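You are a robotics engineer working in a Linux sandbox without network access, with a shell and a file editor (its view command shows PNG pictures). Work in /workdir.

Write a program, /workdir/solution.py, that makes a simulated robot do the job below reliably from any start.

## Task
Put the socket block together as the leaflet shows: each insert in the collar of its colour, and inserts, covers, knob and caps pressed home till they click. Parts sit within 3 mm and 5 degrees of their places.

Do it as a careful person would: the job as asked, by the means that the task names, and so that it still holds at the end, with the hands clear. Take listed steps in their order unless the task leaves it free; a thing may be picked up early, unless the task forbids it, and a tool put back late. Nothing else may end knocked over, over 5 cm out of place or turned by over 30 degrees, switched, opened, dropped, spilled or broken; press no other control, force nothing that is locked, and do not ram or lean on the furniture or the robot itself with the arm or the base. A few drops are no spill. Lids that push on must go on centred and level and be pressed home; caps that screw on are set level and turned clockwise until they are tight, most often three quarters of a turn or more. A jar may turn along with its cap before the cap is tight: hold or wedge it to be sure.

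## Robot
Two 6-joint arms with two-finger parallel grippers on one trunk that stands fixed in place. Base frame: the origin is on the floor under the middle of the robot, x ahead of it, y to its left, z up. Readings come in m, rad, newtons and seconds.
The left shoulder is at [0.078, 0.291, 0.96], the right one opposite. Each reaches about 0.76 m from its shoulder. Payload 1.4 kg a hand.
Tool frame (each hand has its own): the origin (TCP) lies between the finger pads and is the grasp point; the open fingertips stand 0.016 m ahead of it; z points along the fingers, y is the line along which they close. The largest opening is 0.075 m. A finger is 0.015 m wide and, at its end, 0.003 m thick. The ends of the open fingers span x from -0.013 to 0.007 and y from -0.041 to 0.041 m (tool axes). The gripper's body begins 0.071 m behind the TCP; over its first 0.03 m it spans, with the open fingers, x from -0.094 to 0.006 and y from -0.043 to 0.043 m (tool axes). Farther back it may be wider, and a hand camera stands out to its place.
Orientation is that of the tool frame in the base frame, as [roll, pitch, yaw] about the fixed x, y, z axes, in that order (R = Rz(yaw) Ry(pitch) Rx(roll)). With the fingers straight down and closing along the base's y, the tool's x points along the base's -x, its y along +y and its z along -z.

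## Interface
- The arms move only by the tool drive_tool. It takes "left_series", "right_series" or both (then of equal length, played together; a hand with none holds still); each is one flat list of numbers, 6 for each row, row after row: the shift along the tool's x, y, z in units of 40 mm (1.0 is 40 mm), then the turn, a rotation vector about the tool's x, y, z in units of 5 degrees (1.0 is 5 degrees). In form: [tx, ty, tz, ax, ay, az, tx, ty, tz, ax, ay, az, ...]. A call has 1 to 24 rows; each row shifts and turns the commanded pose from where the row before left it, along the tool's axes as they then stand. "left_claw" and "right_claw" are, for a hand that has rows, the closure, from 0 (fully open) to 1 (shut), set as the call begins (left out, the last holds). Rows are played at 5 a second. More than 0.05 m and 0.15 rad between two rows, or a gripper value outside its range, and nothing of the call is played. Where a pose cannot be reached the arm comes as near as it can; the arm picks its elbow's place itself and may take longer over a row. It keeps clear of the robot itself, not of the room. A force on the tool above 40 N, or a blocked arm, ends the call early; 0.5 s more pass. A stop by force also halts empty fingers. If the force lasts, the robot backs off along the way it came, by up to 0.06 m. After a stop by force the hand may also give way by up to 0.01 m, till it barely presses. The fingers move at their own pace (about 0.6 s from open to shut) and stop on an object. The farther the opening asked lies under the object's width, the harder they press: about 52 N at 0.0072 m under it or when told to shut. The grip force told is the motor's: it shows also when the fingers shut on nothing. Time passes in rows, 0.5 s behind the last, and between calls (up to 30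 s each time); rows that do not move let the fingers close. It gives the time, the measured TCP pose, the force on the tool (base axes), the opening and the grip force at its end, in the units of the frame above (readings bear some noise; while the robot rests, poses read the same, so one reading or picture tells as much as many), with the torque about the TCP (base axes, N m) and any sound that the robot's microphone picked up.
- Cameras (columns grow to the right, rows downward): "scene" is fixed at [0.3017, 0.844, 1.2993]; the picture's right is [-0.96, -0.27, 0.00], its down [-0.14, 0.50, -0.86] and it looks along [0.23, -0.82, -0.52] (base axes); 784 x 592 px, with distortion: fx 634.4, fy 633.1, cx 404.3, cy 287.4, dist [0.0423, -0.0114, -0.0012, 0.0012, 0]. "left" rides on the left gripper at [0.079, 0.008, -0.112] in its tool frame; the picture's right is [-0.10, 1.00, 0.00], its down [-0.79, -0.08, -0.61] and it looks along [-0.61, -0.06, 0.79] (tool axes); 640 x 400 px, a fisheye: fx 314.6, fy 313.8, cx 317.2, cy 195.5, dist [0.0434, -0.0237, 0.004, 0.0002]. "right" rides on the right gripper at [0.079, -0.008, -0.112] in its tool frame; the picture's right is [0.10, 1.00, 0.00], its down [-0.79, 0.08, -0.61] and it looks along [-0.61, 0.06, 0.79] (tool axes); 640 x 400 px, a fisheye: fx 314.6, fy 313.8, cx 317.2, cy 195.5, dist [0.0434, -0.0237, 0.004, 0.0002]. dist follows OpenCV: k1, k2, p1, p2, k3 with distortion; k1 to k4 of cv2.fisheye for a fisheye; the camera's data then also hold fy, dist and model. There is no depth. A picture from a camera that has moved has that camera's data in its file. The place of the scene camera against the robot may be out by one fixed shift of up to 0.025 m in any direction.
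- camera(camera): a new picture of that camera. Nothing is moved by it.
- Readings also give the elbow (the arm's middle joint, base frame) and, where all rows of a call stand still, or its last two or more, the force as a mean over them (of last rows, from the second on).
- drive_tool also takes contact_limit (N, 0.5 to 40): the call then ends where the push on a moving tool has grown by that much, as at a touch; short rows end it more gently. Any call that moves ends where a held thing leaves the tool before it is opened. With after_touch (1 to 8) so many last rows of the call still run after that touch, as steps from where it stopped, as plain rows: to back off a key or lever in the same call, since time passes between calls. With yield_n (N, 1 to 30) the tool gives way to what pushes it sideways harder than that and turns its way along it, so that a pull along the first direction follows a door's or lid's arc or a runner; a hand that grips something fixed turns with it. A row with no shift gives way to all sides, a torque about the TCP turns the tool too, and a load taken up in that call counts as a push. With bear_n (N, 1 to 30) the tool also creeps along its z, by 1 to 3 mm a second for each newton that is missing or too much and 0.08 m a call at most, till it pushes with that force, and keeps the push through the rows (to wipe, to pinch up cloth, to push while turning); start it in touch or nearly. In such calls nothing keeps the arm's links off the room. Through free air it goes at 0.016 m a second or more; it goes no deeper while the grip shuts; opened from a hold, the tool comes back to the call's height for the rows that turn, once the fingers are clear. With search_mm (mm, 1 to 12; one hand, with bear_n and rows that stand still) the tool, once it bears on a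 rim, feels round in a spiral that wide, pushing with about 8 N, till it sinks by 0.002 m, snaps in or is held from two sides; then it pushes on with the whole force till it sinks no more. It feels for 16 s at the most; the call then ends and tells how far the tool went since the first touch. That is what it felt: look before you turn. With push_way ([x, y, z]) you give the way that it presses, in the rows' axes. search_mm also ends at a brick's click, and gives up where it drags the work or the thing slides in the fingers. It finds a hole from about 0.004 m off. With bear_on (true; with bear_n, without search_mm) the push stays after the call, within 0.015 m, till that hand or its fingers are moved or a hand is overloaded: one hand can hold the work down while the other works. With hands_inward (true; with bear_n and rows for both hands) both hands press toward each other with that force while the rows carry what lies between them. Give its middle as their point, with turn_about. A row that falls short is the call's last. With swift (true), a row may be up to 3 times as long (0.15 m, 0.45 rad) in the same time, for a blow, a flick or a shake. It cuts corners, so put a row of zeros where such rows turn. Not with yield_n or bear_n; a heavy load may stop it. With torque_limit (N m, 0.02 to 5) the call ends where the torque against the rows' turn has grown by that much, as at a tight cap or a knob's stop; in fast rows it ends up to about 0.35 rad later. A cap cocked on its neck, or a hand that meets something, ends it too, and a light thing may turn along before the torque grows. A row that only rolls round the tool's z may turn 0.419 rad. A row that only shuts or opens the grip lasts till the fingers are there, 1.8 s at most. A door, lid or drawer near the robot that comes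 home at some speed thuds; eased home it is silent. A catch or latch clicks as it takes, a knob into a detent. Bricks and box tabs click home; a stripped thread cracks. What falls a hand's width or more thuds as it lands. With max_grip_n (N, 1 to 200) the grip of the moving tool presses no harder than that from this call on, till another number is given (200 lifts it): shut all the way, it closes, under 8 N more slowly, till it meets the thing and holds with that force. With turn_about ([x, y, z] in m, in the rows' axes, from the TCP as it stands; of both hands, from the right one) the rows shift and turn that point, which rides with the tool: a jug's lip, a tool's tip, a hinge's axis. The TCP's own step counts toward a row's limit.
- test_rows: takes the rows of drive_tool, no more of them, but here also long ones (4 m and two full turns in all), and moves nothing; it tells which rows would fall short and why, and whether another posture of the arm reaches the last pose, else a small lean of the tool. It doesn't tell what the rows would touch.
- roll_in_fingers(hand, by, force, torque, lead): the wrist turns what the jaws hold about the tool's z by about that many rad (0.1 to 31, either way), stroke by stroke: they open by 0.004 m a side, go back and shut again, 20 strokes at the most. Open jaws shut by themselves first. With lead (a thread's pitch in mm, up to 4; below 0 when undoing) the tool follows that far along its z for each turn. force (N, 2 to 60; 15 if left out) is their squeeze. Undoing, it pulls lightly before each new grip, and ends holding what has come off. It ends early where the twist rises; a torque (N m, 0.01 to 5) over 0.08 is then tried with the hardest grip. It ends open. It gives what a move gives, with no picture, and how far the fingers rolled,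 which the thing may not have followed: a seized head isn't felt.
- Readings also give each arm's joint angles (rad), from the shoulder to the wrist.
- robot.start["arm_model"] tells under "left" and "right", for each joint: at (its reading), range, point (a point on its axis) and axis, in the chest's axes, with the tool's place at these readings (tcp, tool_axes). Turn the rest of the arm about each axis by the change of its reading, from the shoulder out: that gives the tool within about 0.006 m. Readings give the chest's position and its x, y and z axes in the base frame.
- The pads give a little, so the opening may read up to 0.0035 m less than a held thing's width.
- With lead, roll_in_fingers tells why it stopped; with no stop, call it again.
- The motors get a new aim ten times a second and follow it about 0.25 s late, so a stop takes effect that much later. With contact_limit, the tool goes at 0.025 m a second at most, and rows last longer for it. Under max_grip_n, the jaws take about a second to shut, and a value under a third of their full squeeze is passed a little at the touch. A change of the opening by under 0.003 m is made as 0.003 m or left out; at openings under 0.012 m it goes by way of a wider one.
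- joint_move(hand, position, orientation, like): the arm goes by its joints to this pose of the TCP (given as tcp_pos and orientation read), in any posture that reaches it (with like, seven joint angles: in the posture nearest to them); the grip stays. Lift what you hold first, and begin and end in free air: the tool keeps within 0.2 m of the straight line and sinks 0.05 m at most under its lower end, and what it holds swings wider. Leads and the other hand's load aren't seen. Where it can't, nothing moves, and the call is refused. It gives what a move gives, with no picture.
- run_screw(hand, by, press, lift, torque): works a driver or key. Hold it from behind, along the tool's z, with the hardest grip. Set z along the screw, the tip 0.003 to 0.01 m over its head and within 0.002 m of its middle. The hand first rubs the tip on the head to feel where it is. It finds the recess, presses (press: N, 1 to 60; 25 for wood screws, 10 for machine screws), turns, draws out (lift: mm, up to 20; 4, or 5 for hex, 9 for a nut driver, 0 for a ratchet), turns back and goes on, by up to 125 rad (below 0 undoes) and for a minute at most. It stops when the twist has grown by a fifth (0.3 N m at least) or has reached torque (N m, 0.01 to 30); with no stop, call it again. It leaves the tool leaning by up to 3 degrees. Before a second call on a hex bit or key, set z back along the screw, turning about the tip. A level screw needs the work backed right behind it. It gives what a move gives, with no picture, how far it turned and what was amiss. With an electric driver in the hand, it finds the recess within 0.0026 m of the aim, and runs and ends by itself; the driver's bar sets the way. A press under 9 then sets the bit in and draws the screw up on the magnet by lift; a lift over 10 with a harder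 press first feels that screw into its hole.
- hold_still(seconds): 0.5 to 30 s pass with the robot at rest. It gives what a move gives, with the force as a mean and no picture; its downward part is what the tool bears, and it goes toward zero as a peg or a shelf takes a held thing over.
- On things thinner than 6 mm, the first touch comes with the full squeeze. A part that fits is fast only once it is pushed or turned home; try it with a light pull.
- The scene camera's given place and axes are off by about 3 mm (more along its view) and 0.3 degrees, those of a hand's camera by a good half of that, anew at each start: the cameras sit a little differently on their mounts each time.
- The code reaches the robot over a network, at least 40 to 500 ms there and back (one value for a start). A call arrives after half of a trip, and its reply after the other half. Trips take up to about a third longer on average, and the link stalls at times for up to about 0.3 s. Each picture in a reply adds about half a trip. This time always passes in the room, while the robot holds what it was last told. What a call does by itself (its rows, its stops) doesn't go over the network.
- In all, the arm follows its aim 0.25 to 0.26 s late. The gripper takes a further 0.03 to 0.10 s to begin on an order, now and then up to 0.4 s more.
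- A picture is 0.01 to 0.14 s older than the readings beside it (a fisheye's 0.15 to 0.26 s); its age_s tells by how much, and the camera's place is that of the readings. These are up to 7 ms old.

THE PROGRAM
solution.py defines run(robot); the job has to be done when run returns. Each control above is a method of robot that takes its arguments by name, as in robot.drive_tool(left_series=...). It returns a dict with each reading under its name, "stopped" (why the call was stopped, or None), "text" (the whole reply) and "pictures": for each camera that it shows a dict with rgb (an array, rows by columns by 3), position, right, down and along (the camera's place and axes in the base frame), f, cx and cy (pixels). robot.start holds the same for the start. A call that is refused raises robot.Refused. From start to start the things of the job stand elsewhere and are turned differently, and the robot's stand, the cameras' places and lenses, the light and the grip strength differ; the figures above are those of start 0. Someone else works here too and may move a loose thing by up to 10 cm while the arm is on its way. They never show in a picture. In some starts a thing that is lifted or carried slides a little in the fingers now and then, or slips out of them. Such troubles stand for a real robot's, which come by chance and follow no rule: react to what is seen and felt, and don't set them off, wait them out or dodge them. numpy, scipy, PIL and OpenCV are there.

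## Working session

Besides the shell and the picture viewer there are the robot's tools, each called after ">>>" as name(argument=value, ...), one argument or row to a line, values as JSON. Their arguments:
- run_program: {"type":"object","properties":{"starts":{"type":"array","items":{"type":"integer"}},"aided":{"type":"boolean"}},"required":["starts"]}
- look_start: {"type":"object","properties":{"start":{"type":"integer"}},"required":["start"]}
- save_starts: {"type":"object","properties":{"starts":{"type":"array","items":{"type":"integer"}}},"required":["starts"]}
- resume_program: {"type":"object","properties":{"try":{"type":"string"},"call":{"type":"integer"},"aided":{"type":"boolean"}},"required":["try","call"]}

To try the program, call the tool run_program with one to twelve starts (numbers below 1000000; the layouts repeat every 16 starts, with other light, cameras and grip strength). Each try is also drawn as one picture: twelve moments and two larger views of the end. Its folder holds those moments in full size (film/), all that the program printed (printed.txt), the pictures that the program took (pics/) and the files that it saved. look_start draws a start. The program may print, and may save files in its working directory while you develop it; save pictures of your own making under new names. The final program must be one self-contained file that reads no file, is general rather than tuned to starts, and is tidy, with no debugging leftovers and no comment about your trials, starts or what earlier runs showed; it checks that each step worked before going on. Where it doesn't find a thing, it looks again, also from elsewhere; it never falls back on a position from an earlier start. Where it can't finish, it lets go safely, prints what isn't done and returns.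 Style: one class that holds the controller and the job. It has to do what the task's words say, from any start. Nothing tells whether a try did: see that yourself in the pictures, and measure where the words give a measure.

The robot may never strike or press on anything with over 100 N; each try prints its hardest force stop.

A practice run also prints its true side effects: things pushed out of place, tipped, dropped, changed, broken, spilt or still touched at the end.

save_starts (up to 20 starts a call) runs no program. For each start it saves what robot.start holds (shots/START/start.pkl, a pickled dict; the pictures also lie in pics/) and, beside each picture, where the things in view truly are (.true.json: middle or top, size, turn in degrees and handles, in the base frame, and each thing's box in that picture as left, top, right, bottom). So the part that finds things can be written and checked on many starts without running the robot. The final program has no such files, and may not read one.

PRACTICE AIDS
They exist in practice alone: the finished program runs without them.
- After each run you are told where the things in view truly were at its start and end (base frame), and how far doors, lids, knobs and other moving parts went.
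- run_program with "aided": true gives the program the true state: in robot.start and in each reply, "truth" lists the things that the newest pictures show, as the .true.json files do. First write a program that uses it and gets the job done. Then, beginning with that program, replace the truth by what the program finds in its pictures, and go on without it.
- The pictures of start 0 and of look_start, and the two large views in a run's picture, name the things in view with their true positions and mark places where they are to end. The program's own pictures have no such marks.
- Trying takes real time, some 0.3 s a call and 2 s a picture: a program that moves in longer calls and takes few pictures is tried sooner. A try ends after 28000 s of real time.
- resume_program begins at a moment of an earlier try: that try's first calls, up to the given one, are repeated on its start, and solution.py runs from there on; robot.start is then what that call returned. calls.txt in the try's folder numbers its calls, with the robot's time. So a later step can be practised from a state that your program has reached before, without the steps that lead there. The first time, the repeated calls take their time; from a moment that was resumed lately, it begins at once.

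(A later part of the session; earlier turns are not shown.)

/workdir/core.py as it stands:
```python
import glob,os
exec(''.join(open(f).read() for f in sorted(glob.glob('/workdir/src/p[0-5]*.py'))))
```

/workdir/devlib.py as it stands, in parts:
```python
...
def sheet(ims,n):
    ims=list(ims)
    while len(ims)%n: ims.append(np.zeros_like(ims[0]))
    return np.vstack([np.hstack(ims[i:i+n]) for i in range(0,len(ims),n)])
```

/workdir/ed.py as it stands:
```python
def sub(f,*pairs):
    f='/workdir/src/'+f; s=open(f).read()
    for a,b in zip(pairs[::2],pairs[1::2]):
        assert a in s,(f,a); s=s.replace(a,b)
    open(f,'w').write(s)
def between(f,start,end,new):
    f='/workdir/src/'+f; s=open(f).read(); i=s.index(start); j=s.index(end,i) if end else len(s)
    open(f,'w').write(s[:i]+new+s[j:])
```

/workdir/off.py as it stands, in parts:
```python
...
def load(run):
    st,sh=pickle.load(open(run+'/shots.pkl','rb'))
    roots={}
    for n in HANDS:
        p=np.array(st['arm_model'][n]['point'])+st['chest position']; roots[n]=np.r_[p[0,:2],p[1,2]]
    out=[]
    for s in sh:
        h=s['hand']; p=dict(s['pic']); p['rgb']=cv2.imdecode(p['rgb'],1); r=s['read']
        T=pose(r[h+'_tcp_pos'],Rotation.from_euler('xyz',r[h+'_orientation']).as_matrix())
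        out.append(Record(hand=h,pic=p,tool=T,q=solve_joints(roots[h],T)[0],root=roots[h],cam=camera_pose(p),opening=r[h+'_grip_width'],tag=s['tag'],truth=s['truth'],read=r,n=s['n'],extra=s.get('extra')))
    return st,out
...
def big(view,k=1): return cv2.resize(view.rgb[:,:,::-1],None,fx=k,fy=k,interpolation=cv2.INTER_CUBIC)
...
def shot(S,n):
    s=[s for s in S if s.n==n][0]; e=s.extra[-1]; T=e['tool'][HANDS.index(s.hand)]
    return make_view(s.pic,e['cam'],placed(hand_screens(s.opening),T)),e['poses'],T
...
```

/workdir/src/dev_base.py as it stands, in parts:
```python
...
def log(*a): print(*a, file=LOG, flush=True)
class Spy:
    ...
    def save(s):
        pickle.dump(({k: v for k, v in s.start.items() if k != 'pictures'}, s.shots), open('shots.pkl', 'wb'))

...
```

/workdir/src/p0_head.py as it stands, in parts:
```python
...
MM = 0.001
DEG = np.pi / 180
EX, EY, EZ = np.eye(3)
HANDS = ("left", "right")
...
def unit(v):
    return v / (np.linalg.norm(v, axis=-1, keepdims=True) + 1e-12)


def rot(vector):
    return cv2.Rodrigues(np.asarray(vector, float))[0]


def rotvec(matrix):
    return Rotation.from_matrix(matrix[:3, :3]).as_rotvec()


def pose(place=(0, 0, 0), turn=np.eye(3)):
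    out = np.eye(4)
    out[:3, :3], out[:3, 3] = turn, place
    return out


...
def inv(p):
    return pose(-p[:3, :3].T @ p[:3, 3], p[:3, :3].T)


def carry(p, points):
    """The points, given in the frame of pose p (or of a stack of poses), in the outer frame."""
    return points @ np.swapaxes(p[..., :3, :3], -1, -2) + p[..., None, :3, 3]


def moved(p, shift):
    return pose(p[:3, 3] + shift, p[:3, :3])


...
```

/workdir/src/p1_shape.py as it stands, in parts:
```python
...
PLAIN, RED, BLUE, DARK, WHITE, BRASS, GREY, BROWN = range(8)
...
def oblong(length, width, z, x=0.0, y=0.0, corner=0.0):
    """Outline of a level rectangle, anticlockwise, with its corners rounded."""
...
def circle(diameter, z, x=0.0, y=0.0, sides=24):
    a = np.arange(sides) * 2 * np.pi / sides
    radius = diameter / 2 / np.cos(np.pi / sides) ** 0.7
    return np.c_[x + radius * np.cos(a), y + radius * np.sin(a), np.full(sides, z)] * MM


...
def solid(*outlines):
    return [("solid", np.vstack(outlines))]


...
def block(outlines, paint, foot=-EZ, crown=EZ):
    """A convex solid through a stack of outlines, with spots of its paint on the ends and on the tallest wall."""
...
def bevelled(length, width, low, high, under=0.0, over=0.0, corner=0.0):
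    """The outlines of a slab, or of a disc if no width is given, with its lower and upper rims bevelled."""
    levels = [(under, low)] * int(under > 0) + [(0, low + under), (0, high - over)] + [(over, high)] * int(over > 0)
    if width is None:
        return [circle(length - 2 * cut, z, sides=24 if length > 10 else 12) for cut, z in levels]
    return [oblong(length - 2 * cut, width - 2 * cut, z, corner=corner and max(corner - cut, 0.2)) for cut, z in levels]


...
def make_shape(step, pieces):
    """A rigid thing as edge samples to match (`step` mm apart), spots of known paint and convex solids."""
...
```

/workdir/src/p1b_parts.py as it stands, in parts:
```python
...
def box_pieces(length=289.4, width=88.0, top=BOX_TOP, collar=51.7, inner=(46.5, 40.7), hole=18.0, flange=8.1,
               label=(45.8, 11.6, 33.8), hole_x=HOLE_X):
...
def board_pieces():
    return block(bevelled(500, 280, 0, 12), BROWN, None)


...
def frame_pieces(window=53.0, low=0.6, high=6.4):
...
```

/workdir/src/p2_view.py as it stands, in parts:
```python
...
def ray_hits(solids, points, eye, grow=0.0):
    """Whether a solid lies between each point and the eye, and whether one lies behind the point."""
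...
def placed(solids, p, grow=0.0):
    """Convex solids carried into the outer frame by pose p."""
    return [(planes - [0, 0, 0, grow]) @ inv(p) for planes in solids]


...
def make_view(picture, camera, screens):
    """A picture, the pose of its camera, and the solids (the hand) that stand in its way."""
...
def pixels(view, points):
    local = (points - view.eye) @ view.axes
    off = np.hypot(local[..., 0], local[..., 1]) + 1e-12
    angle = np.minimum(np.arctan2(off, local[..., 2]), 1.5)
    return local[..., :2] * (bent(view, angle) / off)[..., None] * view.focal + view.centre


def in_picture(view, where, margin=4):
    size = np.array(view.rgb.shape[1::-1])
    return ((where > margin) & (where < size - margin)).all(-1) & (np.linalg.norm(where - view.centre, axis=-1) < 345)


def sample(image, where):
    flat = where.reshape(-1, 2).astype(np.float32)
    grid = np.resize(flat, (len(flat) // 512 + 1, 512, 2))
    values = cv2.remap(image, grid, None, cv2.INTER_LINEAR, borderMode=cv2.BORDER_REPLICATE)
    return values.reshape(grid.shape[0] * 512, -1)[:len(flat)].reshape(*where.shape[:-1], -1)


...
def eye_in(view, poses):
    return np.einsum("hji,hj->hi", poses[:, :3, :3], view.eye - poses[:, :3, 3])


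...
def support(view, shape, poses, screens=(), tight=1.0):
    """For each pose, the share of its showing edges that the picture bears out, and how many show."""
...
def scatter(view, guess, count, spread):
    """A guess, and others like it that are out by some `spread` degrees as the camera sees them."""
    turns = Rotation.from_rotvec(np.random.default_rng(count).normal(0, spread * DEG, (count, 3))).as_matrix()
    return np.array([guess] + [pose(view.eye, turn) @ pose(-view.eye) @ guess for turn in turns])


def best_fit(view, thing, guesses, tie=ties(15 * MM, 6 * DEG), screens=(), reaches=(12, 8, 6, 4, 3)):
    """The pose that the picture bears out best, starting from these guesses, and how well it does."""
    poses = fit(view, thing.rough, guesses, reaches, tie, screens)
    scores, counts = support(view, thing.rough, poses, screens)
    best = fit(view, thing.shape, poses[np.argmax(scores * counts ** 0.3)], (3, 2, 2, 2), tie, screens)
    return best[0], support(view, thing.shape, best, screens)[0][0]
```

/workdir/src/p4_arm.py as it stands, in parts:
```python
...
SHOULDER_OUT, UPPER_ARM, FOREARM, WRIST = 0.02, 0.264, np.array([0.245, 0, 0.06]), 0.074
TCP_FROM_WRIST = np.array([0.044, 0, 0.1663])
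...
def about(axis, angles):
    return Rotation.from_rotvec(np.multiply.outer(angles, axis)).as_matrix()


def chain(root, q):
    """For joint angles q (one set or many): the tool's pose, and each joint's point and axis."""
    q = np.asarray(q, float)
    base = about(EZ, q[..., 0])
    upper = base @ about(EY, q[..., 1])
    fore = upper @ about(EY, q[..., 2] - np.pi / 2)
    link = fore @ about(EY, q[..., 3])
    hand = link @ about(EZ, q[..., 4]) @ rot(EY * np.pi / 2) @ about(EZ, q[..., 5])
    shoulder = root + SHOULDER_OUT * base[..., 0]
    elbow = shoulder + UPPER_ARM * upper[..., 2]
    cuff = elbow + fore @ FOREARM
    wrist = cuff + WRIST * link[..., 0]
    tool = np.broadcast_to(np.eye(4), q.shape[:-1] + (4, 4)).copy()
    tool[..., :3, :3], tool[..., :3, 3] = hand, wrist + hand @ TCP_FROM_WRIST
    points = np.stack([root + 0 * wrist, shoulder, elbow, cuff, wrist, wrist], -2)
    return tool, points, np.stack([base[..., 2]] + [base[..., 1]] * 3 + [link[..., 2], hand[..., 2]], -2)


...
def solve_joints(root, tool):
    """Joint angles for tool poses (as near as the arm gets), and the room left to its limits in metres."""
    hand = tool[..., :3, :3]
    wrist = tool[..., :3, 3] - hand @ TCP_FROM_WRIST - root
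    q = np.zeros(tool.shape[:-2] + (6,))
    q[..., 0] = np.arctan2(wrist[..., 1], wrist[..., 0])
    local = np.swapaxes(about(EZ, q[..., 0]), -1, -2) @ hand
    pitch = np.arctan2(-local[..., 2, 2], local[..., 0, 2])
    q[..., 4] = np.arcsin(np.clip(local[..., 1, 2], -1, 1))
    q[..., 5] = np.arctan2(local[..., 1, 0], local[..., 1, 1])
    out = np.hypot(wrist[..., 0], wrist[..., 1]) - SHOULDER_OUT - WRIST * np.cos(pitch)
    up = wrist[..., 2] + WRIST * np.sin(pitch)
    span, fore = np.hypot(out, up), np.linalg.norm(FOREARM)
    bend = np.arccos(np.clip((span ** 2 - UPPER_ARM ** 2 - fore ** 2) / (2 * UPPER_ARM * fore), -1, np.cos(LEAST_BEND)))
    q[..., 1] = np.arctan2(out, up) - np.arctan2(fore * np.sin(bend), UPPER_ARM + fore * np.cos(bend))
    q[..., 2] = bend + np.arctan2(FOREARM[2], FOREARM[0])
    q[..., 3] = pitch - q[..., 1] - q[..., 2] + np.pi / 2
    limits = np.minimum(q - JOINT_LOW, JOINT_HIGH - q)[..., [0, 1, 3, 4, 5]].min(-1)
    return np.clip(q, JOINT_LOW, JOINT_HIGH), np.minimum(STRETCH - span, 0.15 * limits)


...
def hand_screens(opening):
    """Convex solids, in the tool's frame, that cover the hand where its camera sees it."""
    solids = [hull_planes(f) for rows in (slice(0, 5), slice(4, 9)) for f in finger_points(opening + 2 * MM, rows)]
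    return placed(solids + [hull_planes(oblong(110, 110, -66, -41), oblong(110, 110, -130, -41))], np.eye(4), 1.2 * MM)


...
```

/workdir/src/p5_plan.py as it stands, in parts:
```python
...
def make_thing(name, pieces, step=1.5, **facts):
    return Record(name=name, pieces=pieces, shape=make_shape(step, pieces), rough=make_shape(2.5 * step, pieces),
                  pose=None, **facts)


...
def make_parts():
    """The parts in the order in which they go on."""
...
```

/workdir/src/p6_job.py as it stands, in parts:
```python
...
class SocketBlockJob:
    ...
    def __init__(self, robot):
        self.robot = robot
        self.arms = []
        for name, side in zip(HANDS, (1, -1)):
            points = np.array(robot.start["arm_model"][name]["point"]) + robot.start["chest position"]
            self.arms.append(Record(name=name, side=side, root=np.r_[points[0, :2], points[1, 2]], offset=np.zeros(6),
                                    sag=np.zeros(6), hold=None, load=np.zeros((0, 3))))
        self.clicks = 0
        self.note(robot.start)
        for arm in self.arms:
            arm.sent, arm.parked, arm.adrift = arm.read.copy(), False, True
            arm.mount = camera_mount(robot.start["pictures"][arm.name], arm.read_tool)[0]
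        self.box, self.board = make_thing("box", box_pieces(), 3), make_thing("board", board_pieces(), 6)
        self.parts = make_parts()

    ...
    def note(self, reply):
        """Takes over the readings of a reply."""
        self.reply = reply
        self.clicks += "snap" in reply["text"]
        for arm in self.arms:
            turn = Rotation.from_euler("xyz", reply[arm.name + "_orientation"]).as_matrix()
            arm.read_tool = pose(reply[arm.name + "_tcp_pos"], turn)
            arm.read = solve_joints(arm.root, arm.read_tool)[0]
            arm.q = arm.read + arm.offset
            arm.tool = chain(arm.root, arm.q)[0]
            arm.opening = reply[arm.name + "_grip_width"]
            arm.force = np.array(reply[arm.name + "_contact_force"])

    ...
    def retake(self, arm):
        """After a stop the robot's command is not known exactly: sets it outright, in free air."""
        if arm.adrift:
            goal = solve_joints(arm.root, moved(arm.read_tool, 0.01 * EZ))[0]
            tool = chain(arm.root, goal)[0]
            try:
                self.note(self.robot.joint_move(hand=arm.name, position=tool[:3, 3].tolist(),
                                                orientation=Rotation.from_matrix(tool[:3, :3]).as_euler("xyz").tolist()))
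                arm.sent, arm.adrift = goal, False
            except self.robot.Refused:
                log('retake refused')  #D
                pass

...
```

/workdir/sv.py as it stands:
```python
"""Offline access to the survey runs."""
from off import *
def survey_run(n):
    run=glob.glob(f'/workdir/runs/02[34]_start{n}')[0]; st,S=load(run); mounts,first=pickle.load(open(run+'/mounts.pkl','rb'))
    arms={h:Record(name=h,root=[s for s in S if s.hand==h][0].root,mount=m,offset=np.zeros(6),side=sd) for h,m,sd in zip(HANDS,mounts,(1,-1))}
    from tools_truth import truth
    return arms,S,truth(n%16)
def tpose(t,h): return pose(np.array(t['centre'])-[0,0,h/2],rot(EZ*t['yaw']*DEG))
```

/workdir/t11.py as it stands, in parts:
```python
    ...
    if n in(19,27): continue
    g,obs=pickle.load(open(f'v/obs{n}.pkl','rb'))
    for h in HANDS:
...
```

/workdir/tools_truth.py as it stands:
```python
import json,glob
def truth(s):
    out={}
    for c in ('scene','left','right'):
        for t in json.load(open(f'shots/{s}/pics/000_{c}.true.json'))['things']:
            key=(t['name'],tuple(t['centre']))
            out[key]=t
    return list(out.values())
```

```bash
cd /workdir && python3 - <<'E'
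from sv import *
np.set_printoptions(precision=4)
for n in (16,20,25,28,31):
    run=glob.glob(f'/workdir/runs/02[34]_start{n}')[0]; st,S=load(run)
    print(n,st['chest position'],st['chest axes'],st['arm_model']['left']['point'][:2],st['arm_model']['right']['point'][:2],st['arm_model']['left']['axis'][0])
    for s in S[:12:4]: print('   ',np.degrees(np.array(s.read[s.hand+'_joint angles'])[[0,1,3,4,5,6]]-s.q).round(2))
E
cat >> t11.py <<'E'
    if name=='thMg':
        for d,z in zip(D,X): print(d[0],d[1],z[:12].round(1))
E
python3 t11.py | grep -v '|' | sed 's/\[ */[/g; s/  */ /g'
```

```text
16 [-0.0, -0.0, 0.9601] [[1.0, 0.0004, 0.0], [-0.0004, 1.0, 0.0], [0.0, 0.0, 1.0]] [[0.06, 0.3, -0.0409], [0.0795, 0.2954, 0.0]] [[0.06, -0.3, -0.0409], [0.0781, -0.3086, 0.0]] [0.0, 0.0, -1.0]
    [95.55  0.06 -0.1   0.17 89.92 63.42]
    [   9.4    -0.03   -0.03    0.05   90.09 -170.35]
    [-0.    0.02 -0.03  0.   72.79  0.07]
20 [0.0, 0.0001, 0.96] [[1.0, 0.0, 0.0], [0.0, 1.0, 0.0], [0.0, 0.0, 1.0]] [[0.06, 0.3, -0.0409], [0.08, 0.2989, 0.0]] [[0.06, -0.3, -0.0409], [0.0734, -0.2852, 0.0]] [0.0, 0.0, -1.0]
    [94.66 -0.03  0.06 -0.02 89.98 63.22]
    [   9.      0.01   -0.05    0.12   89.98 -171.04]
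    [ 0.02 -0.06  0.03  0.   73.37  0.  ]
25 [0.0001, -0.0001, 0.96] [[1.0, 0.0, 0.0], [0.0, 1.0, 0.0], [0.0, 0.0, 1.0]] [[0.06, 0.3, -0.0409], [0.0775, 0.2903, 0.0]] [[0.06, -0.3, -0.0409], [0.0766, -0.3111, 0.0]] [0.0, 0.0, -1.0]
    [94.97  0.08 -0.07  0.05 90.   63.19]
    [   9.98    0.      0.06   -0.1    89.9  -169.56]
    [ 0.04  0.02 -0.07  0.01 72.78  0.02]
28 [0.0, 0.0001, 0.9601] [[1.0, 0.0, 0.0], [0.0, 1.0, 0.0], [0.0, 0.0, 1.0]] [[0.06, 0.3, -0.0409], [0.074, 0.2857, 0.0]] [[0.06, -0.3, -0.0409], [0.0795, -0.2957, 0.0]] [0.0, 0.0, -1.0]
    [94.79 -0.14  0.09 -0.06 89.93 64.61]
    [   9.26    0.06   -0.15    0.06   90.02 -170.98]
    [ 0.04 -0.1   0.05 -0.05 73.57  0.04]
31 [0.0001, 0.0001, 0.9603] [[1.0, 0.0, 0.0], [0.0, 1.0, 0.0], [0.0, 0.0, 1.0]] [[0.06, 0.3, -0.0409], [0.0779, 0.291, 0.0]] [[0.06, -0.3, -0.0409], [0.0768, -0.2891, 0.0]] [0.0, 0.0, -1.0]
    [95.04 -0.05 -0.08  0.05 89.91 63.03]
    [   9.23    0.07   -0.16    0.18   89.97 -170.64]
    [ 0.03 -0.08 -0.01 -0.   73.73  0.01]
26 9.115384615384615
16 left [-0.4 1.1 -0.2 2.7 0.2 3.3 -0.3 -1.1 -0.1 12.3 -0.2 1.2]
16 right [-0.5 0.5 0.6 0.2 0.3 3.7 0.4 -1.3 -0.1 -4.9 3.6 -5.6]
17 left [0.4 0.2 0.4 -0.4 -1.1 3.1 0.1 -1.1 0.1 1.5 -1.6 -2.3]
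17 right [-0.6 0.3 -0.8 -3.9 1.4 0.6 0.2 -1.2 -0.1 -20. -1. -2.9]
18 left [-0.8 -0.1 0.5 0.4 1.8 -1.5 0.1 -1.3 -0.2 8. 2.4 -2.4]
18 right [-0.5 0. 0.3 -0.6 0.1 2.3 0.1 -1. -0.1 -6.1 5.5 -2. ]
20 left [0.2 0.1 0.8 1.2 -0.2 -2.5 -0.1 -1.7 0. 8. 1.2 -5.4]
20 right [0. 0.5 0.7 1.7 0.6 -0.4 0.2 -1.4 0. 10.3 -0.5 -1.1]
21 left [-0.1 0.2 -0.3 0.7 0.7 -1. -0.1 -1.1 -0. 3.1 -1.5 -3.1]
21 right [-0.1 0.1 0.4 0.7 1.6 -2.8 -0.1 -1. -0. 7.4 -1. 0.4]
22 left [0. -0.5 0.4 2. -0.6 -0.8 0.2 -1. 0. 9.1 -0. -7.1]
22 right [-0.2 0.6 0.9 1.4 0.1 -1.1 -0.6 -1.8 -0.1 8.7 4.2 -2.8]
23 left [0.8 -0.2 0.8 -1.1 -2.1 -1.4 -0. -1.4 0.2 -1.5 -2.3 -2.7]
23 right [0.7 -0.1 1. -1.4 -2.2 1.9 0.1 -1.4 0.2 -0.9 -1.3 -1.7]
24 left [0.2 -1.1 1.5 -2.1 -0.3 0.3 -0. -1.1 0. -2.3 -3.5 -3.1]
24 right [-0.5 0.2 0.2 -0.6 2.7 -0.1 -0.1 -1.4 -0.1 0.4 -4.6 -3.4]
25 right [0.4 -0.1 0. -3.1 -0.7 0.1 -0.3 -0.7 0.1 -6.7 -3. 0.6]
26 left [-0.4 -0.1 -0.1 0.1 0.3 -4.7 -0.2 -1.2 -0.1 -0.3 2.9 -5.2]
26 right [-0.2 0.1 0.8 -2.3 0.1 1.7 0.2 -1.4 -0. -9.8 0.8 -1.4]
28 left [-0.5 0.2 -0.1 3.4 -0.6 -0.1 -0.4 -1.5 -0.1 14.8 1.1 -8. ]
28 right [-0. -0.1 0.4 0.5 -0.1 -3.3 0. -1.1 -0. 2.7 2.2 -4.9]
29 left [-0.5 -1. 1.8 -2.5 1.2 -1.7 -0.2 -1.1 -0.1 -0.6 1. -2.4]
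29 right [-0.6 -0.2 0.6 -5.4 0.4 -2.1 -0.3 -0.3 -0.2 -22.2 4.1 0.5]
30 left [0.2 0.9 -0. 1.8 0.6 2.8 -0.2 -1.4 0. 6.7 -6.9 -1.5]
30 right [0.4 0.5 0.8 1.8 -0.5 -2.4 -0. -1.2 0.1 10.5 -0.5 -1.1]
31 left [-0.1 0. 1.2 0. 0.2 0.9 0. -0.8 -0. 5. -1.5 -0.5]
```

```bash
cd /workdir && python3 - <<'E'
from ed import *
sub('p4_arm.py','''    """For joint angles q (one set or many): the tool's pose, and each joint's point and axis."""''','''    """For an arm that stands at pose `root` with joint angles q (one set or many): the tool's pose, and each
    joint's point and axis."""''',
'''    base = about(EZ, q[..., 0])
''','''    base = root[:3, :3] @ about(EZ, q[..., 0])
''','shoulder = root + SHOULDER_OUT','shoulder = root[:3, 3] + SHOULDER_OUT','np.stack([root + 0 * wrist,','np.stack([root[:3, 3] + 0 * wrist,',
'''    hand = tool[..., :3, :3]
    wrist = tool[..., :3, 3] - hand @ TCP_FROM_WRIST - root
''','''    tool = inv(root) @ tool
    hand = tool[..., :3, :3]
    wrist = tool[..., :3, 3] - hand @ TCP_FROM_WRIST
''')
sub('p6_job.py','''            self.arms.append(Record(name=name, side=side, root=np.r_[points[0, :2], points[1, 2]], offset=np.zeros(6),
                                    sag=np.zeros(6), hold=None, load=np.zeros((0, 3))))''','''            root = pose(np.r_[points[0, :2], points[1, 2]])
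            self.arms.append(Record(name=name, side=side, told_root=root, root=root, offset=np.zeros(6), sag=np.zeros(6),
                                    hold=None, load=np.zeros((0, 3))))''',
'arm.read = solve_joints(arm.root, arm.read_tool)[0]','arm.read = solve_joints(arm.told_root, arm.read_tool)[0]',
'''            goal = solve_joints(arm.root, moved(arm.read_tool, 0.01 * EZ))[0]
            tool = chain(arm.root, goal)[0]''','''            goal = solve_joints(arm.told_root, moved(arm.read_tool, 0.01 * EZ))[0]
            tool = chain(arm.told_root, goal)[0]''')
s=open('off.py').read().replace("roots[n]=np.r_[p[0,:2],p[1,2]]","roots[n]=pose(np.r_[p[0,:2],p[1,2]])"); open('off.py','w').write(s)
E
cat > t12.py <<'E'
from sv import *
from scipy.optimize import least_squares
def calib(O,g,tiltmean,ts):
    H=[[o for o in O if o.hand==h] for h in HANDS]
    Q=[np.array([o.q for o in o2]) for o2 in H]; M=[np.array([o.m for o in o2]) for o2 in H]; R0=[pose(o2[0].root) for o2 in H]
    def unpack(x): return [(R0[a]@pose(x[12*a+6:12*a+9],rot(x[12*a+9:12*a+12])),x[12*a:12*a+6]) for a in (0,1)],pose(x[24:27],rot(x[27:30])@g[:3,:3])
    def res(x):
        A,B=unpack(x); r=[]
        for a,(root,off) in enumerate(A):
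            T=chain(root,Q[a]+off)[0]; p=T@M[a]
            r+=[((p[:,:3,3]-B[:3,3])/(1.5*MM)).ravel(),(Rotation.from_matrix(p[:,:3,:3]@B[:3,:3].T).as_rotvec()/(.3*DEG)).ravel(),
                off/(np.array([.6,.7,.8,2.5,1.5,2.5])*DEG),(T-chain(R0[a],Q[a])[0])[:,:3,3].mean(0)/(4*MM),(x[12*a+9:12*a+12]-[0,tiltmean*DEG,0])/(np.array([.4,ts,.2])*DEG)]
        return np.concatenate(r+[[(carry(B,np.array([[0,-.02,0]]))[0,2]-.752)/MM,B[2,0]/(.3*DEG)]])
    return unpack(least_squares(res,np.r_[np.zeros(24),g[:3,3],0,0,0],loss='soft_l1').x)
for tm,ts in((0,1),(-1.2,.4)):
  E=[];B_=[]
  for n in range(16,32):
    g,obs=pickle.load(open(f'v/obs{n}.pkl','rb'))
    O=[o for o in obs if o.sc>.55 and o.c>150 and o.tag=='survey']; A,B=calib(O,g,tm,ts)
    e=[np.r_[((p:=chain(A[HANDS.index(o.hand)][0],o.q+A[HANDS.index(o.hand)][1])[0]@o.m)[:3,3]-B[:3,3])/MM,rotvec(p@inv(B))/DEG] for o in obs if o.tag!='survey' and o.sc>.62 and o.c>300]
    E+=e; B_.append(np.r_[(B-g)[:3,3]*1000,np.degrees(rotvec(B@inv(g)))])
    pickle.dump((A,B),open(f'v/cal{n}.pkl','wb'))
  print(tm,'close res',1.48*np.median(np.abs(E),0),np.mean(E,0),'box',np.mean(B_,0),np.std(B_,0))
print(np.array(B_).round(1))
E
python3 t12.py | sed 's/\[ */[/g; s/  */ /g'
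```

```text
0 close res [2.86 3.47 2.39 0.29 0.41 0.25] [1.38 -0.35 1.48 -0.03 -0.17 -0.02] box [-3.21 0.51 -0.1 0.13 1.04 0.21] [1.91 1.29 0.55 0.22 0.35 0.53]
-1.2 close res [2.81 3.57 2.45 0.28 0.4 0.26] [1.36 -0.36 1.56 -0.04 -0.17 -0.02] box [0.12 0.51 0.43 0.13 0.09 0.22] [1.83 1.31 0.61 0.21 0.36 0.53]
[[-0.7 0.6 0.5 0. 0.1 0.9]
 [-0.6 0.1 0.4 0. 0.1 0.3]
 [1.2 0.7 0.5 0.1 0.2 0.9]
 [-3.2 -0.4 -1.8 0.9 0.6 0.8]
 [-0.1 -1.3 0.7 -0.1 0.3 -0.4]
 [0.4 0.9 0.7 -0. -0.1 0.1]
 [-0.9 0.3 0.6 0.1 0.4 0.3]
 [1.2 -0.9 0.5 0. 0.1 -0.8]
 [-0.6 4.3 0.5 0.1 0.2 0.6]
 [4. -1.2 0.8 0.2 -0.6 -0.3]
 [2. 0.3 0.5 0.1 0. 0.6]
 [-1.8 0.7 -0.1 0.2 0.9 -0.2]
 [0.1 0.5 0.7 0.2 0.1 0.5]
 [3.4 0.5 0.6 0.2 -0.5 0.9]
 [-1.1 0.6 0.8 0. -0.2 -0.4]
 [-1.4 2.5 0.9 -0. -0.2 -0.3]]
```

```bash
cd /workdir && cat >> sv.py <<'E'
def cal_views(n,tags=('survey',)):
    arms,S,T=survey_run(n); A,B=pickle.load(open(f'v/cal{n}.pkl','rb')); V=[]
    for s in S:
        if tags and s.tag not in tags: continue
        root,off=A[HANDS.index(s.hand)]; Tl=chain(root,s.q+off)[0]; v=make_view(s.pic,Tl@arms[s.hand].mount,placed(hand_screens(s.opening),Tl)); v.tag=s.tag; v.hand=s.hand; v.truth=s.truth; V.append(v)
    return V,B,T
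E
cat > t13.py <<'E'
from sv import *
FR=make_thing('f',frame_pieces()); BD=make_thing('b',board_pieces(),6); BOX=make_shape(9,box_pieces())
for n in (16,17,20,21,22,23,24,26,28,29):
    V,B,T=cal_views(n); o=[]
    for th,name,h in((FR,'cover frame',.007),(BD,'brown parts board',.023)):
        g=tpose([t for t in T if t['name']==name][0],h); E=[]
        for v in V:
            scr=placed(BOX.solids,B)
            if support(v,th.shape,g,scr)[1][0]<(250 if th is FR else 120): continue
            p,sc=best_fit(v,th,scatter(v,g,3,.4),screens=scr,reaches=(8,6,4,3))
            if sc>.55: E.append(np.r_[((p-g)@np.r_[th.shape.middle,1])[:3]*1000,np.degrees(rotvec(p@inv(g))),sc])
        o.append((len(E),np.median(E,0).round(1) if E else None))
    print(n,*o)
E
python3 t13.py | sed 's/\[ */[/g; s/  */ /g; s/array//g'
```

```text
16 (8, ([0.1, -0.7, -0.6, 0. , -0. , 0.7, 0.7])) (3, ([-1.6, -5.6, -1.7, -0.7, -0.2, 0.8, 0.6]))
17 (9, ([0.5, -0.9, -0.9, -0.3, 0. , 0.2, 0.7])) (5, ([4.1, -1.7, -2.7, 0.3, -1.1, 0.5, 0.7]))
20 (8, ([1.7, -0.8, 0.5, -0.2, 0.1, -0.2, 0.7])) (4, ([0.8, -1.2, 0.5, 0.5, 0.3, -0.1, 0.7]))
21 (6, ([-0.7, 0.2, 0.5, -0.1, -0.2, 0. , 0.7])) (5, ([1.3, -7.1, -2. , -0.6, 0. , 0.1, 0.7]))
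22 (10, ([0.7, -0. , 0.3, 0.1, 0. , 0.2, 0.7])) (4, ([1. , -1.6, -4.2, 0.8, -0.6, -0.1, 0.7]))
23 (9, ([3.9, -1.4, -0.1, -0.1, -0.1, -0.9, 0.7])) (4, ([3. , -0.5, -2.2, -0.3, 0. , -0.7, 0.7]))
24 (10, ([0.5, 1.3, -1.7, -0.2, 0.2, 0.3, 0.7])) (3, ([4.8, -3.2, -2.7, -0.3, -0.4, 0.2, 0.7]))
26 (9, ([2.4, -1. , -0.6, -0. , 0. , 0.5, 0.7])) (2, ([4.6, -2.1, -3.6, 0.1, -0.7, 0.6, 0.7]))
28 (10, ([-0.5, -1.6, 0.8, -0. , 0.2, 0.4, 0.8])) (5, ([0.7, -1.8, -2.3, 0.2, 0.1, 0.4, 0.7]))
29 (9, ([3.1, -1.9, -0. , -0. , -0.7, 0.7, 0.8])) (4, ([5.6, -3. , -3.1, -0.5, -0.5, 0.5, 0.6]))
```

```bash
cd /workdir && cat > t14.py <<'E'
from sv import *
ims=[]
for n in (20,22,25,31):
    V,B,T=cal_views(n); g=tpose([t for t in T if t['name']=='brown parts board'][0],.023)
    X,Y=np.meshgrid(np.arange(-.3,.3,.00075),np.arange(.18,-.2,-.00075)); G=carry(g,np.stack([X,Y,0*X+.0145],-1).reshape(-1,3)).reshape(*X.shape,3)
    acc=0;W=0
    for v in V:
        u=pixels(v,G); ok=in_picture(v,u)&~cv2.resize(ray_hits(v.screens,G[::8,::8],v.eye)[0].astype(np.uint8),X.shape[::-1]).astype(bool)
        d=np.linalg.norm(G-v.eye,axis=-1); w=ok*(.3/d)**12
        acc=acc+w[...,None]*cv2.remap(v.rgb,u.astype(np.float32),None,cv2.INTER_LINEAR); W=W+w
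    im=(255*(acc/(W[...,None]+1e-9)/255)**.7).astype(np.uint8)[:,:,::-1].copy()
    for x in range(-300,300,50): cv2.line(im,(int((x+300)/.75),0),(int((x+300)/.75),8),(0,255,255)); cv2.putText(im,str(x),(int((x+300)/.75),20),0,.4,(0,255,255))
    for y in range(-150,180,50): cv2.line(im,(0,int((180-y)/.75)),(8,int((180-y)/.75)),(0,255,255)); cv2.putText(im,str(y),(10,int((180-y)/.75)),0,.4,(0,255,255))
    cv2.rectangle(im,(int(50/.75),int(40/.75)),(int(550/.75),int(320/.75)),(0,255,0)); ims.append(im)
cv2.imwrite('v/s.png',sheet(ims,2))
E
python3 t14.py; python3 -c "
from tools_truth import truth
print([t for t in truth(4) if 'board' in t['name'] or 'frame' in t['name'] or 'knob' in t['name'] or 'cap' in t['name']])"
```

```text
[{'name': 'cover frame', 'centre': [0.422, 0.318, 0.765], 'size': [0.222, 0.08, 0.007], 'yaw': 0.0, 'tilt': 0, 'foot_top_z': [0.762, 0.769], 'box': [478, 134, 576, 263]}, {'name': 'timer knob', 'centre': [0.442, -0.166, 0.748], 'size': [0.028, 0.028, 0.017], 'yaw': 118.0, 'tilt': 0, 'foot_top_z': [0.74, 0.757], 'box': [189, 166, 209, 186]}, {'name': 'blanking cap', 'centre': [0.234, -0.063, 0.751], 'size': [0.024, 0.024, 0.022], 'yaw': 169.0, 'tilt': 180, 'foot_top_z': [0.74, 0.762], 'box': [271, 12, 295, 35]}, {'name': 'blanking cap', 'centre': [0.37, -0.026, 0.763], 'size': [0.024, 0.024, 0.022], 'yaw': -67.0, 'tilt': 0, 'foot_top_z': [0.752, 0.774], 'box': [293, 134, 314, 158]}, {'name': 'brown parts board', 'centre': [0.41, 0.11, 0.751], 'size': [0.5, 0.28, 0.023], 'yaw': -90.0, 'tilt': 0, 'foot_top_z': [0.74, 0.763], 'box': [207, 52, 584, 257]}]
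```

View /workdir/v/s.png

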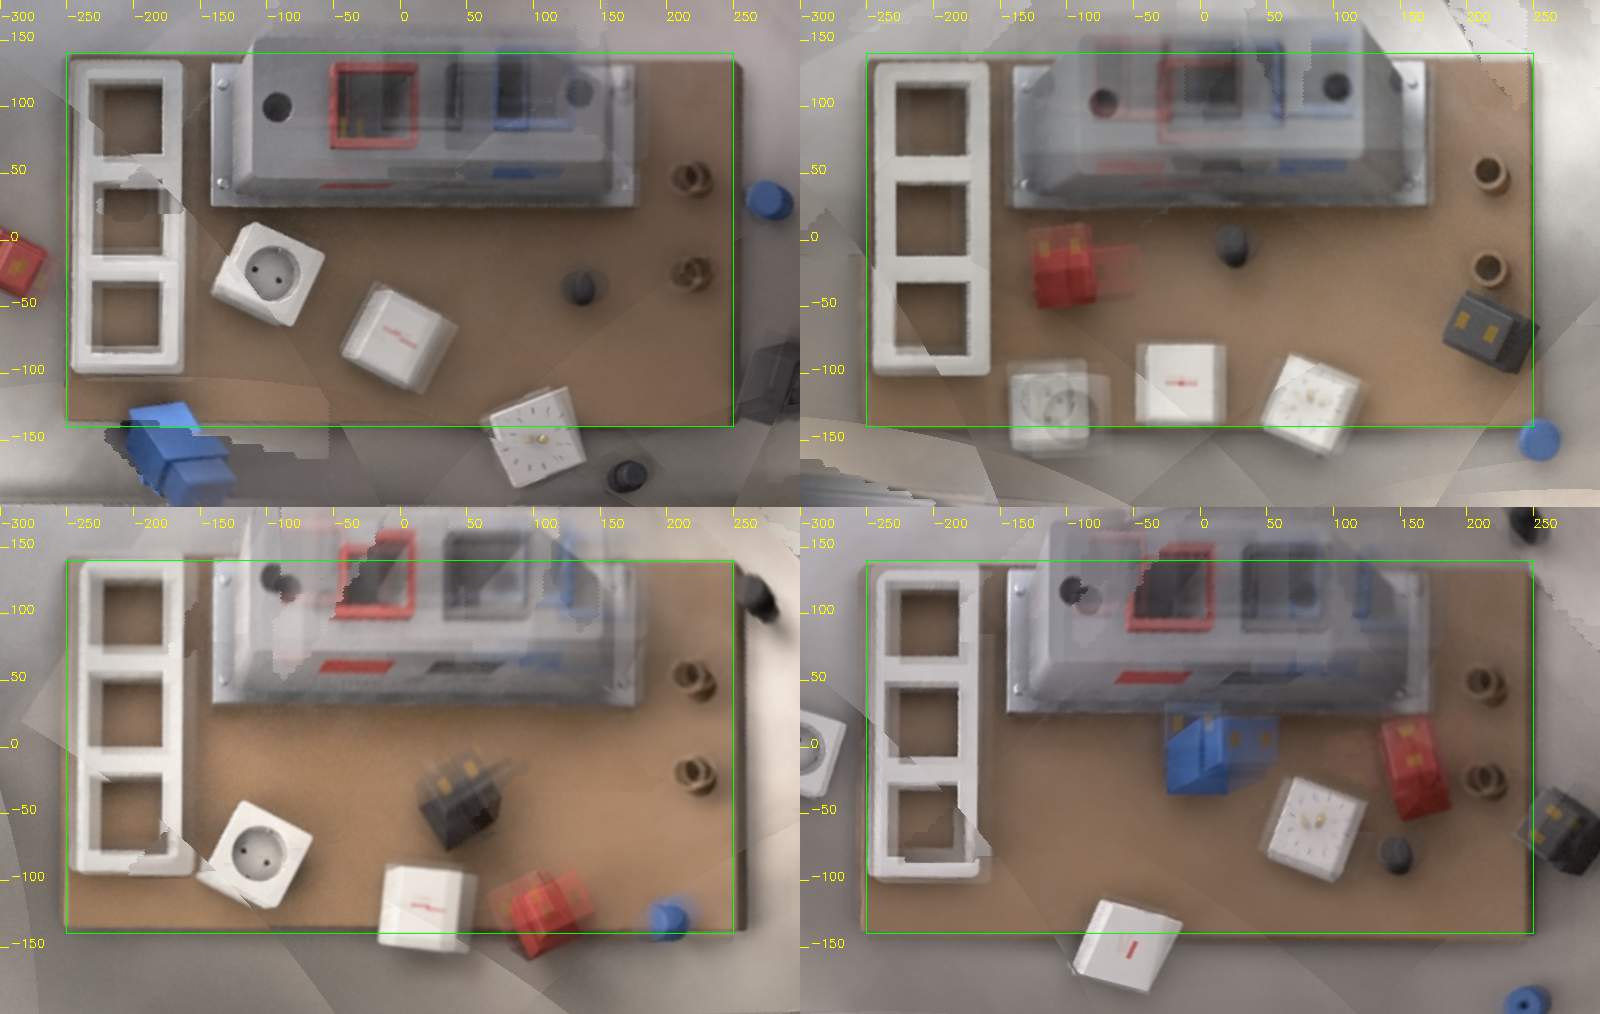

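```bash
cd /workdir && ls runs/022_start14/film | tr '\n' ' '; cat > t15.py <<'E'
from off import *
st,S=load('runs/018_start14'); ims=[]
from tools_truth import truth
T=truth(14); tp=lambda n,h:(lambda t:pose(np.array(t['centre'])-[0,0,h/2],rot(EZ*t['yaw']*DEG)))([t for t in T if t['name']==n][0])
rel=inv(tp('wall box',.051))@tp('brown parts board',.023)
L=[s for s in S if s.tag=='frame' and s.extra]
for s in L: print(s.n,len(s.extra[-1]['poses']),end='; ')
for s in L:
    v,P,_=shot(S,s.n)
    if len(P)<2: 
        ims.append(big(v)); continue
    g=P[0]@rel
    X,Y=np.meshgrid(np.arange(-.3,.02,.0005),np.arange(.16,-.16,-.0005)); G=carry(g,np.stack([X,Y,0*X+.022],-1).reshape(-1,3)).reshape(*X.shape,3)
    im=cv2.remap(v.rgb,pixels(v,G).astype(np.float32),None,cv2.INTER_LINEAR)[:,:,::-1].copy()
    ims.append(big(v))
cv2.imwrite('v/s.png',sheet(ims[:6],3))
E
python3 t15.py
```

```text
00_0s.png 01_26s.png 02_68s.png 03_93s.png 04_134s.png 05_168s.png 06_237s.png 07_295s.png 08_406s.png 09_504s.png 10_653s.png 11_719s.png 124 1; 126 1; 132 1; 134 2; 136 2; 143 2; 
```

View /workdir/v/s.png

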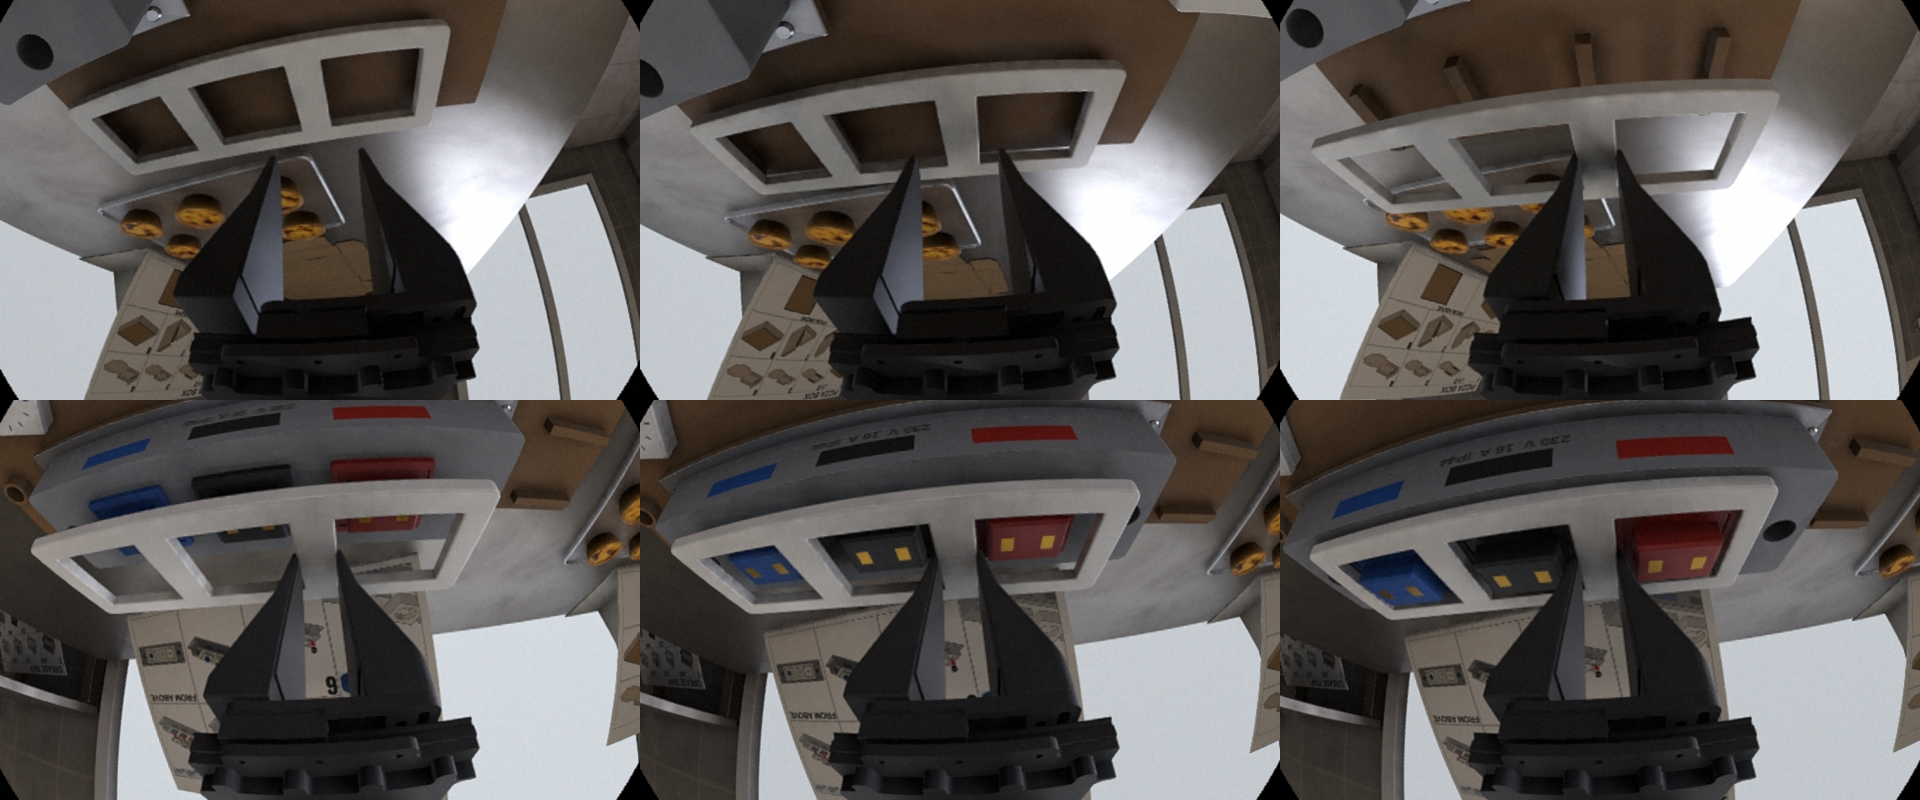

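```bash
cd /workdir && python3 - <<'E'
from ed import *
sub('p1b_parts.py','''    return block(bevelled(500, 280, 0, 12), BROWN, None)
''','''    out = block(bevelled(500, 280, 0, 12), BROWN, None)
    for y in (-92, -23.5, 47.5, 116):
        out += solid(*[oblong(60, 8, z, -208, y) for z in (12, 22)])
    for y in (-25, 45):
        out += solid(*[circle(26, z, 215, y, 12) for z in (12, 23)])
    return out
''')
E
cat > t16.py <<'E'
from sv import *
TN={'frame':'cover frame','knob':'timer knob','cap':'blanking cap'}
rows=[]
for n in map(int,sys.argv[2:]):
    V,B,T=cal_views(n,None); parts=make_parts(); T=list(T); BOX=make_shape(9,box_pieces()); scr=placed(BOX.solids,B)
    bd=tpose([t for t in T if t['name']=='brown parts board'][0],.023)
    X,Y=np.meshgrid(np.arange(.25,.7,.006),np.arange(-.35,.4,.006)); G=np.c_[X.ravel(),Y.ravel(),np.full(X.size,.752)]; onb=(np.abs(carry(inv(bd),G)[:,:2])<(.24,.13)).all(1)
    for v in V:
        u=pixels(v,G); ok=in_picture(v,u)&~ray_hits(v.screens,G,v.eye)[0]; c=sample(v.soft,u); v.med=np.median(c[ok].mean(1)); v.all=np.median(v.soft[:200].mean(-1))
        for k,m in((BROWN,ok&onb),(PLAIN,ok&~onb)):
            if m.sum()>100: rows.append((n,k,-1,*np.median(c[m],0),v.med,v.all,v.med,1))
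    for j,p in enumerate(parts):
        t=[t for t in T if t['name']==TN.get(p.name,p.name)][0]; T.remove(t)
        if t['tilt']: continue
        g=tpose(t,t['size'][2])
        for v in V:
            if support(v,p.shape,g,scr)[1][0]<.1*len(p.shape.at): continue
            q,sc=best_fit(v,p,scatter(v,g,2,.4),screens=scr,reaches=(8,6,4,3))
            if sc<.55: continue
            s=p.shape; P=carry(q,s.spot_at); e=eye_in(v,q[None])[0]
            ok=(np.sum(unit(e-s.spot_at)*s.spot_face,1)>.25)&~ray_hits(s.solids,s.spot_at,e,-.25*MM)[0]&~ray_hits(v.screens+scr,P,v.eye)[0]&in_picture(v,pixels(v,P))
            c=sample(v.fine,pixels(v,P)); a=np.arange(24)*np.pi/12; ring=carry(q,s.middle[None])+(np.linalg.norm(s.half)+.012)*(np.outer(np.cos(a),v.axes[:,0])+np.outer(np.sin(a),v.axes[:,1])); loc=np.median(sample(v.soft,pixels(v,ring)).mean(1))
            rows+=[(n,s.spot_paint[i],j,*c[i],v.med,v.all,loc,s.spot_face[i,2]) for i in np.flatnonzero(ok)]
np.save(f'v/spots{sys.argv[1]}.npy',np.array(rows))
E
time (python3 t16.py 0 16 17 18 19 20 21 22 23 & python3 t16.py 1 24 25 26 27 28 29 30 31; wait)
cat > t17.py <<'E'
import numpy as np
np.set_printoptions(precision=2,suppress=True,linewidth=200)
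R=np.vstack([np.load(f'v/spots{k}.npy') for k in (0,1)]); names='PLAIN RED BLUE DARK WHITE BRASS GREY BROWN'.split()
pc=lambda x:np.percentile(x,[2,10,50,90,98])
for k,nm in enumerate(names):
  for lab,js in(('own',[-1,0,1,2,3,7,8,9] if k!=4 else [3,4,5,6]),('mark',[4,5,6] if k!=4 else [])):
    for top in (1,0):
        m=(R[:,1]==k)&np.isin(R[:,2],js)&((R[:,9]>.5)==top)
        if m.sum()<20: continue
        r,g,b=np.log(R[m,3:6]+4).T; L=R[m,3:6].mean(1)
        print(nm,lab,'top' if top else 'side',m.sum(),'r-g',pc(r-g),'r-b',pc(r-b),'L',pc(L).round(),'/all',pc(np.log(L/R[m,7])),'/loc',pc(np.log(L/R[m,8])))
E
python3 t17.py | sed 's/\[ */[/g; s/  */ /g'
```

```text
PLAIN own top 410 r-g [0.02 0.05 0.09 0.14 0.17] r-b [-0.02 0.06 0.14 0.24 0.31] L [49. 62. 89. 139. 171.] /all [-0.44 -0.16 0.1 0.41 0.53] /loc [-0.16 -0.03 0.11 0.3 0.45]
PLAIN mark top 134 r-g [0.02 0.03 0.06 0.09 0.1 ] r-b [0.03 0.04 0.12 0.18 0.2 ] L [51. 68. 103. 158. 201.] /all [-0.44 -0.16 0.33 0.62 0.74] /loc [-0.69 -0.2 0.41 0.68 0.75]
RED own top 2204 r-g [0.21 0.39 0.84 1.22 1.37] r-b [0.24 0.46 0.96 1.37 1.55] L [26. 41. 78. 134. 185.] /all [-1.06 -0.65 0.01 0.57 0.88] /loc [-0.89 -0.48 0.25 0.64 0.89]
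RED own side 1788 r-g [0.29 0.92 1.2 1.35 1.46] r-b [0.33 1.01 1.37 1.61 1.73] L [17. 21. 35. 81. 111.] /all [-1.55 -1.28 -0.74 -0.04 0.29] /loc [-1.63 -1.18 -0.61 0.27 0.59]
RED mark top 161 r-g [0.06 0.24 0.63 1.23 1.43] r-b [0.08 0.3 0.7 1.46 1.76] L [55. 65. 102. 165. 235.] /all [-0.25 -0.07 0.27 0.69 0.92] /loc [-0.08 0.07 0.37 0.7 0.96]
BLUE own top 3059 r-g [-0.58 -0.5 -0.32 -0.05 0.05] r-b [-1.2 -1.08 -0.8 -0.28 0.02] L [34. 50. 75. 120. 167.] /all [-0.91 -0.46 -0.01 0.36 0.69] /loc [-0.82 -0.38 0.11 0.48 0.78]
BLUE own side 2048 r-g [-0.64 -0.55 -0.41 -0.19 -0.02] r-b [-1.31 -1.15 -0.95 -0.62 -0.29] L [18. 22. 38. 77. 106.] /all [-1.63 -1.3 -0.75 -0. 0.32] /loc [-1.86 -1.35 -0.56 0.24 0.54]
BLUE mark top 1463 r-g [-0.04 -0.01 0.04 0.08 0.11] r-b [-0.22 -0.1 0.04 0.12 0.17] L [95. 116. 156. 201. 230.] /all [0.19 0.31 0.68 0.87 0.95] /loc [-0.01 0.25 0.8 1.06 1.21]
DARK own top 3814 r-g [-0.01 0.02 0.06 0.13 0.23] r-b [-0.06 -0.02 0.06 0.21 0.62] L [17. 25. 39. 73. 127.] /all [-1.54 -1.14 -0.72 -0.19 0.32] /loc [-1.52 -1.09 -0.57 -0.06 0.52]
DARK own side 3574 r-g [-0. 0.04 0.13 0.26 0.37] r-b [-0.08 -0.01 0.17 0.44 0.62] L [4. 6. 16. 37. 58.] /all [-3.16 -2.51 -1.61 -0.8 -0.41] /loc [-3.19 -2.51 -1.46 -0.62 -0.26]
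DARK mark top 233 r-g [0.02 0.04 0.08 0.16 0.21] r-b [0.02 0.05 0.15 0.29 0.42] L [5. 14. 57. 125. 187.] /all [-2.67 -1.64 -0.27 0.37 0.73] /loc [-2.66 -1.62 -0.25 0.39 0.79]
WHITE own top 6340 r-g [-0.01 0. 0.05 0.08 0.12] r-b [-0.05 0. 0.08 0.16 0.2 ] L [114. 137. 179. 237. 254.] /all [0.28 0.47 0.87 1.08 1.18] /loc [0.23 0.54 0.9 1.14 1.28]
WHITE own side 2841 r-g [0. 0.03 0.09 0.15 0.23] r-b [-0.01 0.04 0.15 0.28 0.38] L [41. 53. 88. 165. 220.] /all [-0.91 -0.43 0.15 0.7 0.95] /loc [-0.92 -0.44 0.25 0.86 1.14]
BRASS own top 885 r-g [-0.04 0.03 0.26 0.45 0.8 ] r-b [-0.35 0.11 0.93 1.43 1.65] L [39. 50. 104. 209. 243.] /all [-0.81 -0.52 0.29 0.97 1.18] /loc [-0.47 -0.22 0.4 1.06 1.34]
BRASS mark top 952 r-g [0.1 0.13 0.2 0.31 0.39] r-b [0.23 0.33 0.6 1.11 1.61] L [43. 63. 112. 157. 183.] /all [-0.63 -0.21 0.32 0.65 0.77] /loc [-0.63 -0.14 0.38 0.82 1.01]
BROWN own top 399 r-g [0.08 0.15 0.24 0.31 0.37] r-b [0.04 0.17 0.43 0.59 0.66] L [47. 52. 67. 97. 119.] /all [-0.58 -0.46 -0.13 0.05 0.18] /loc [-0.54 -0.36 -0.13 0.05 0.26]
real	0m57.144s
user	1m44.596s
sys	0m1.607s
```

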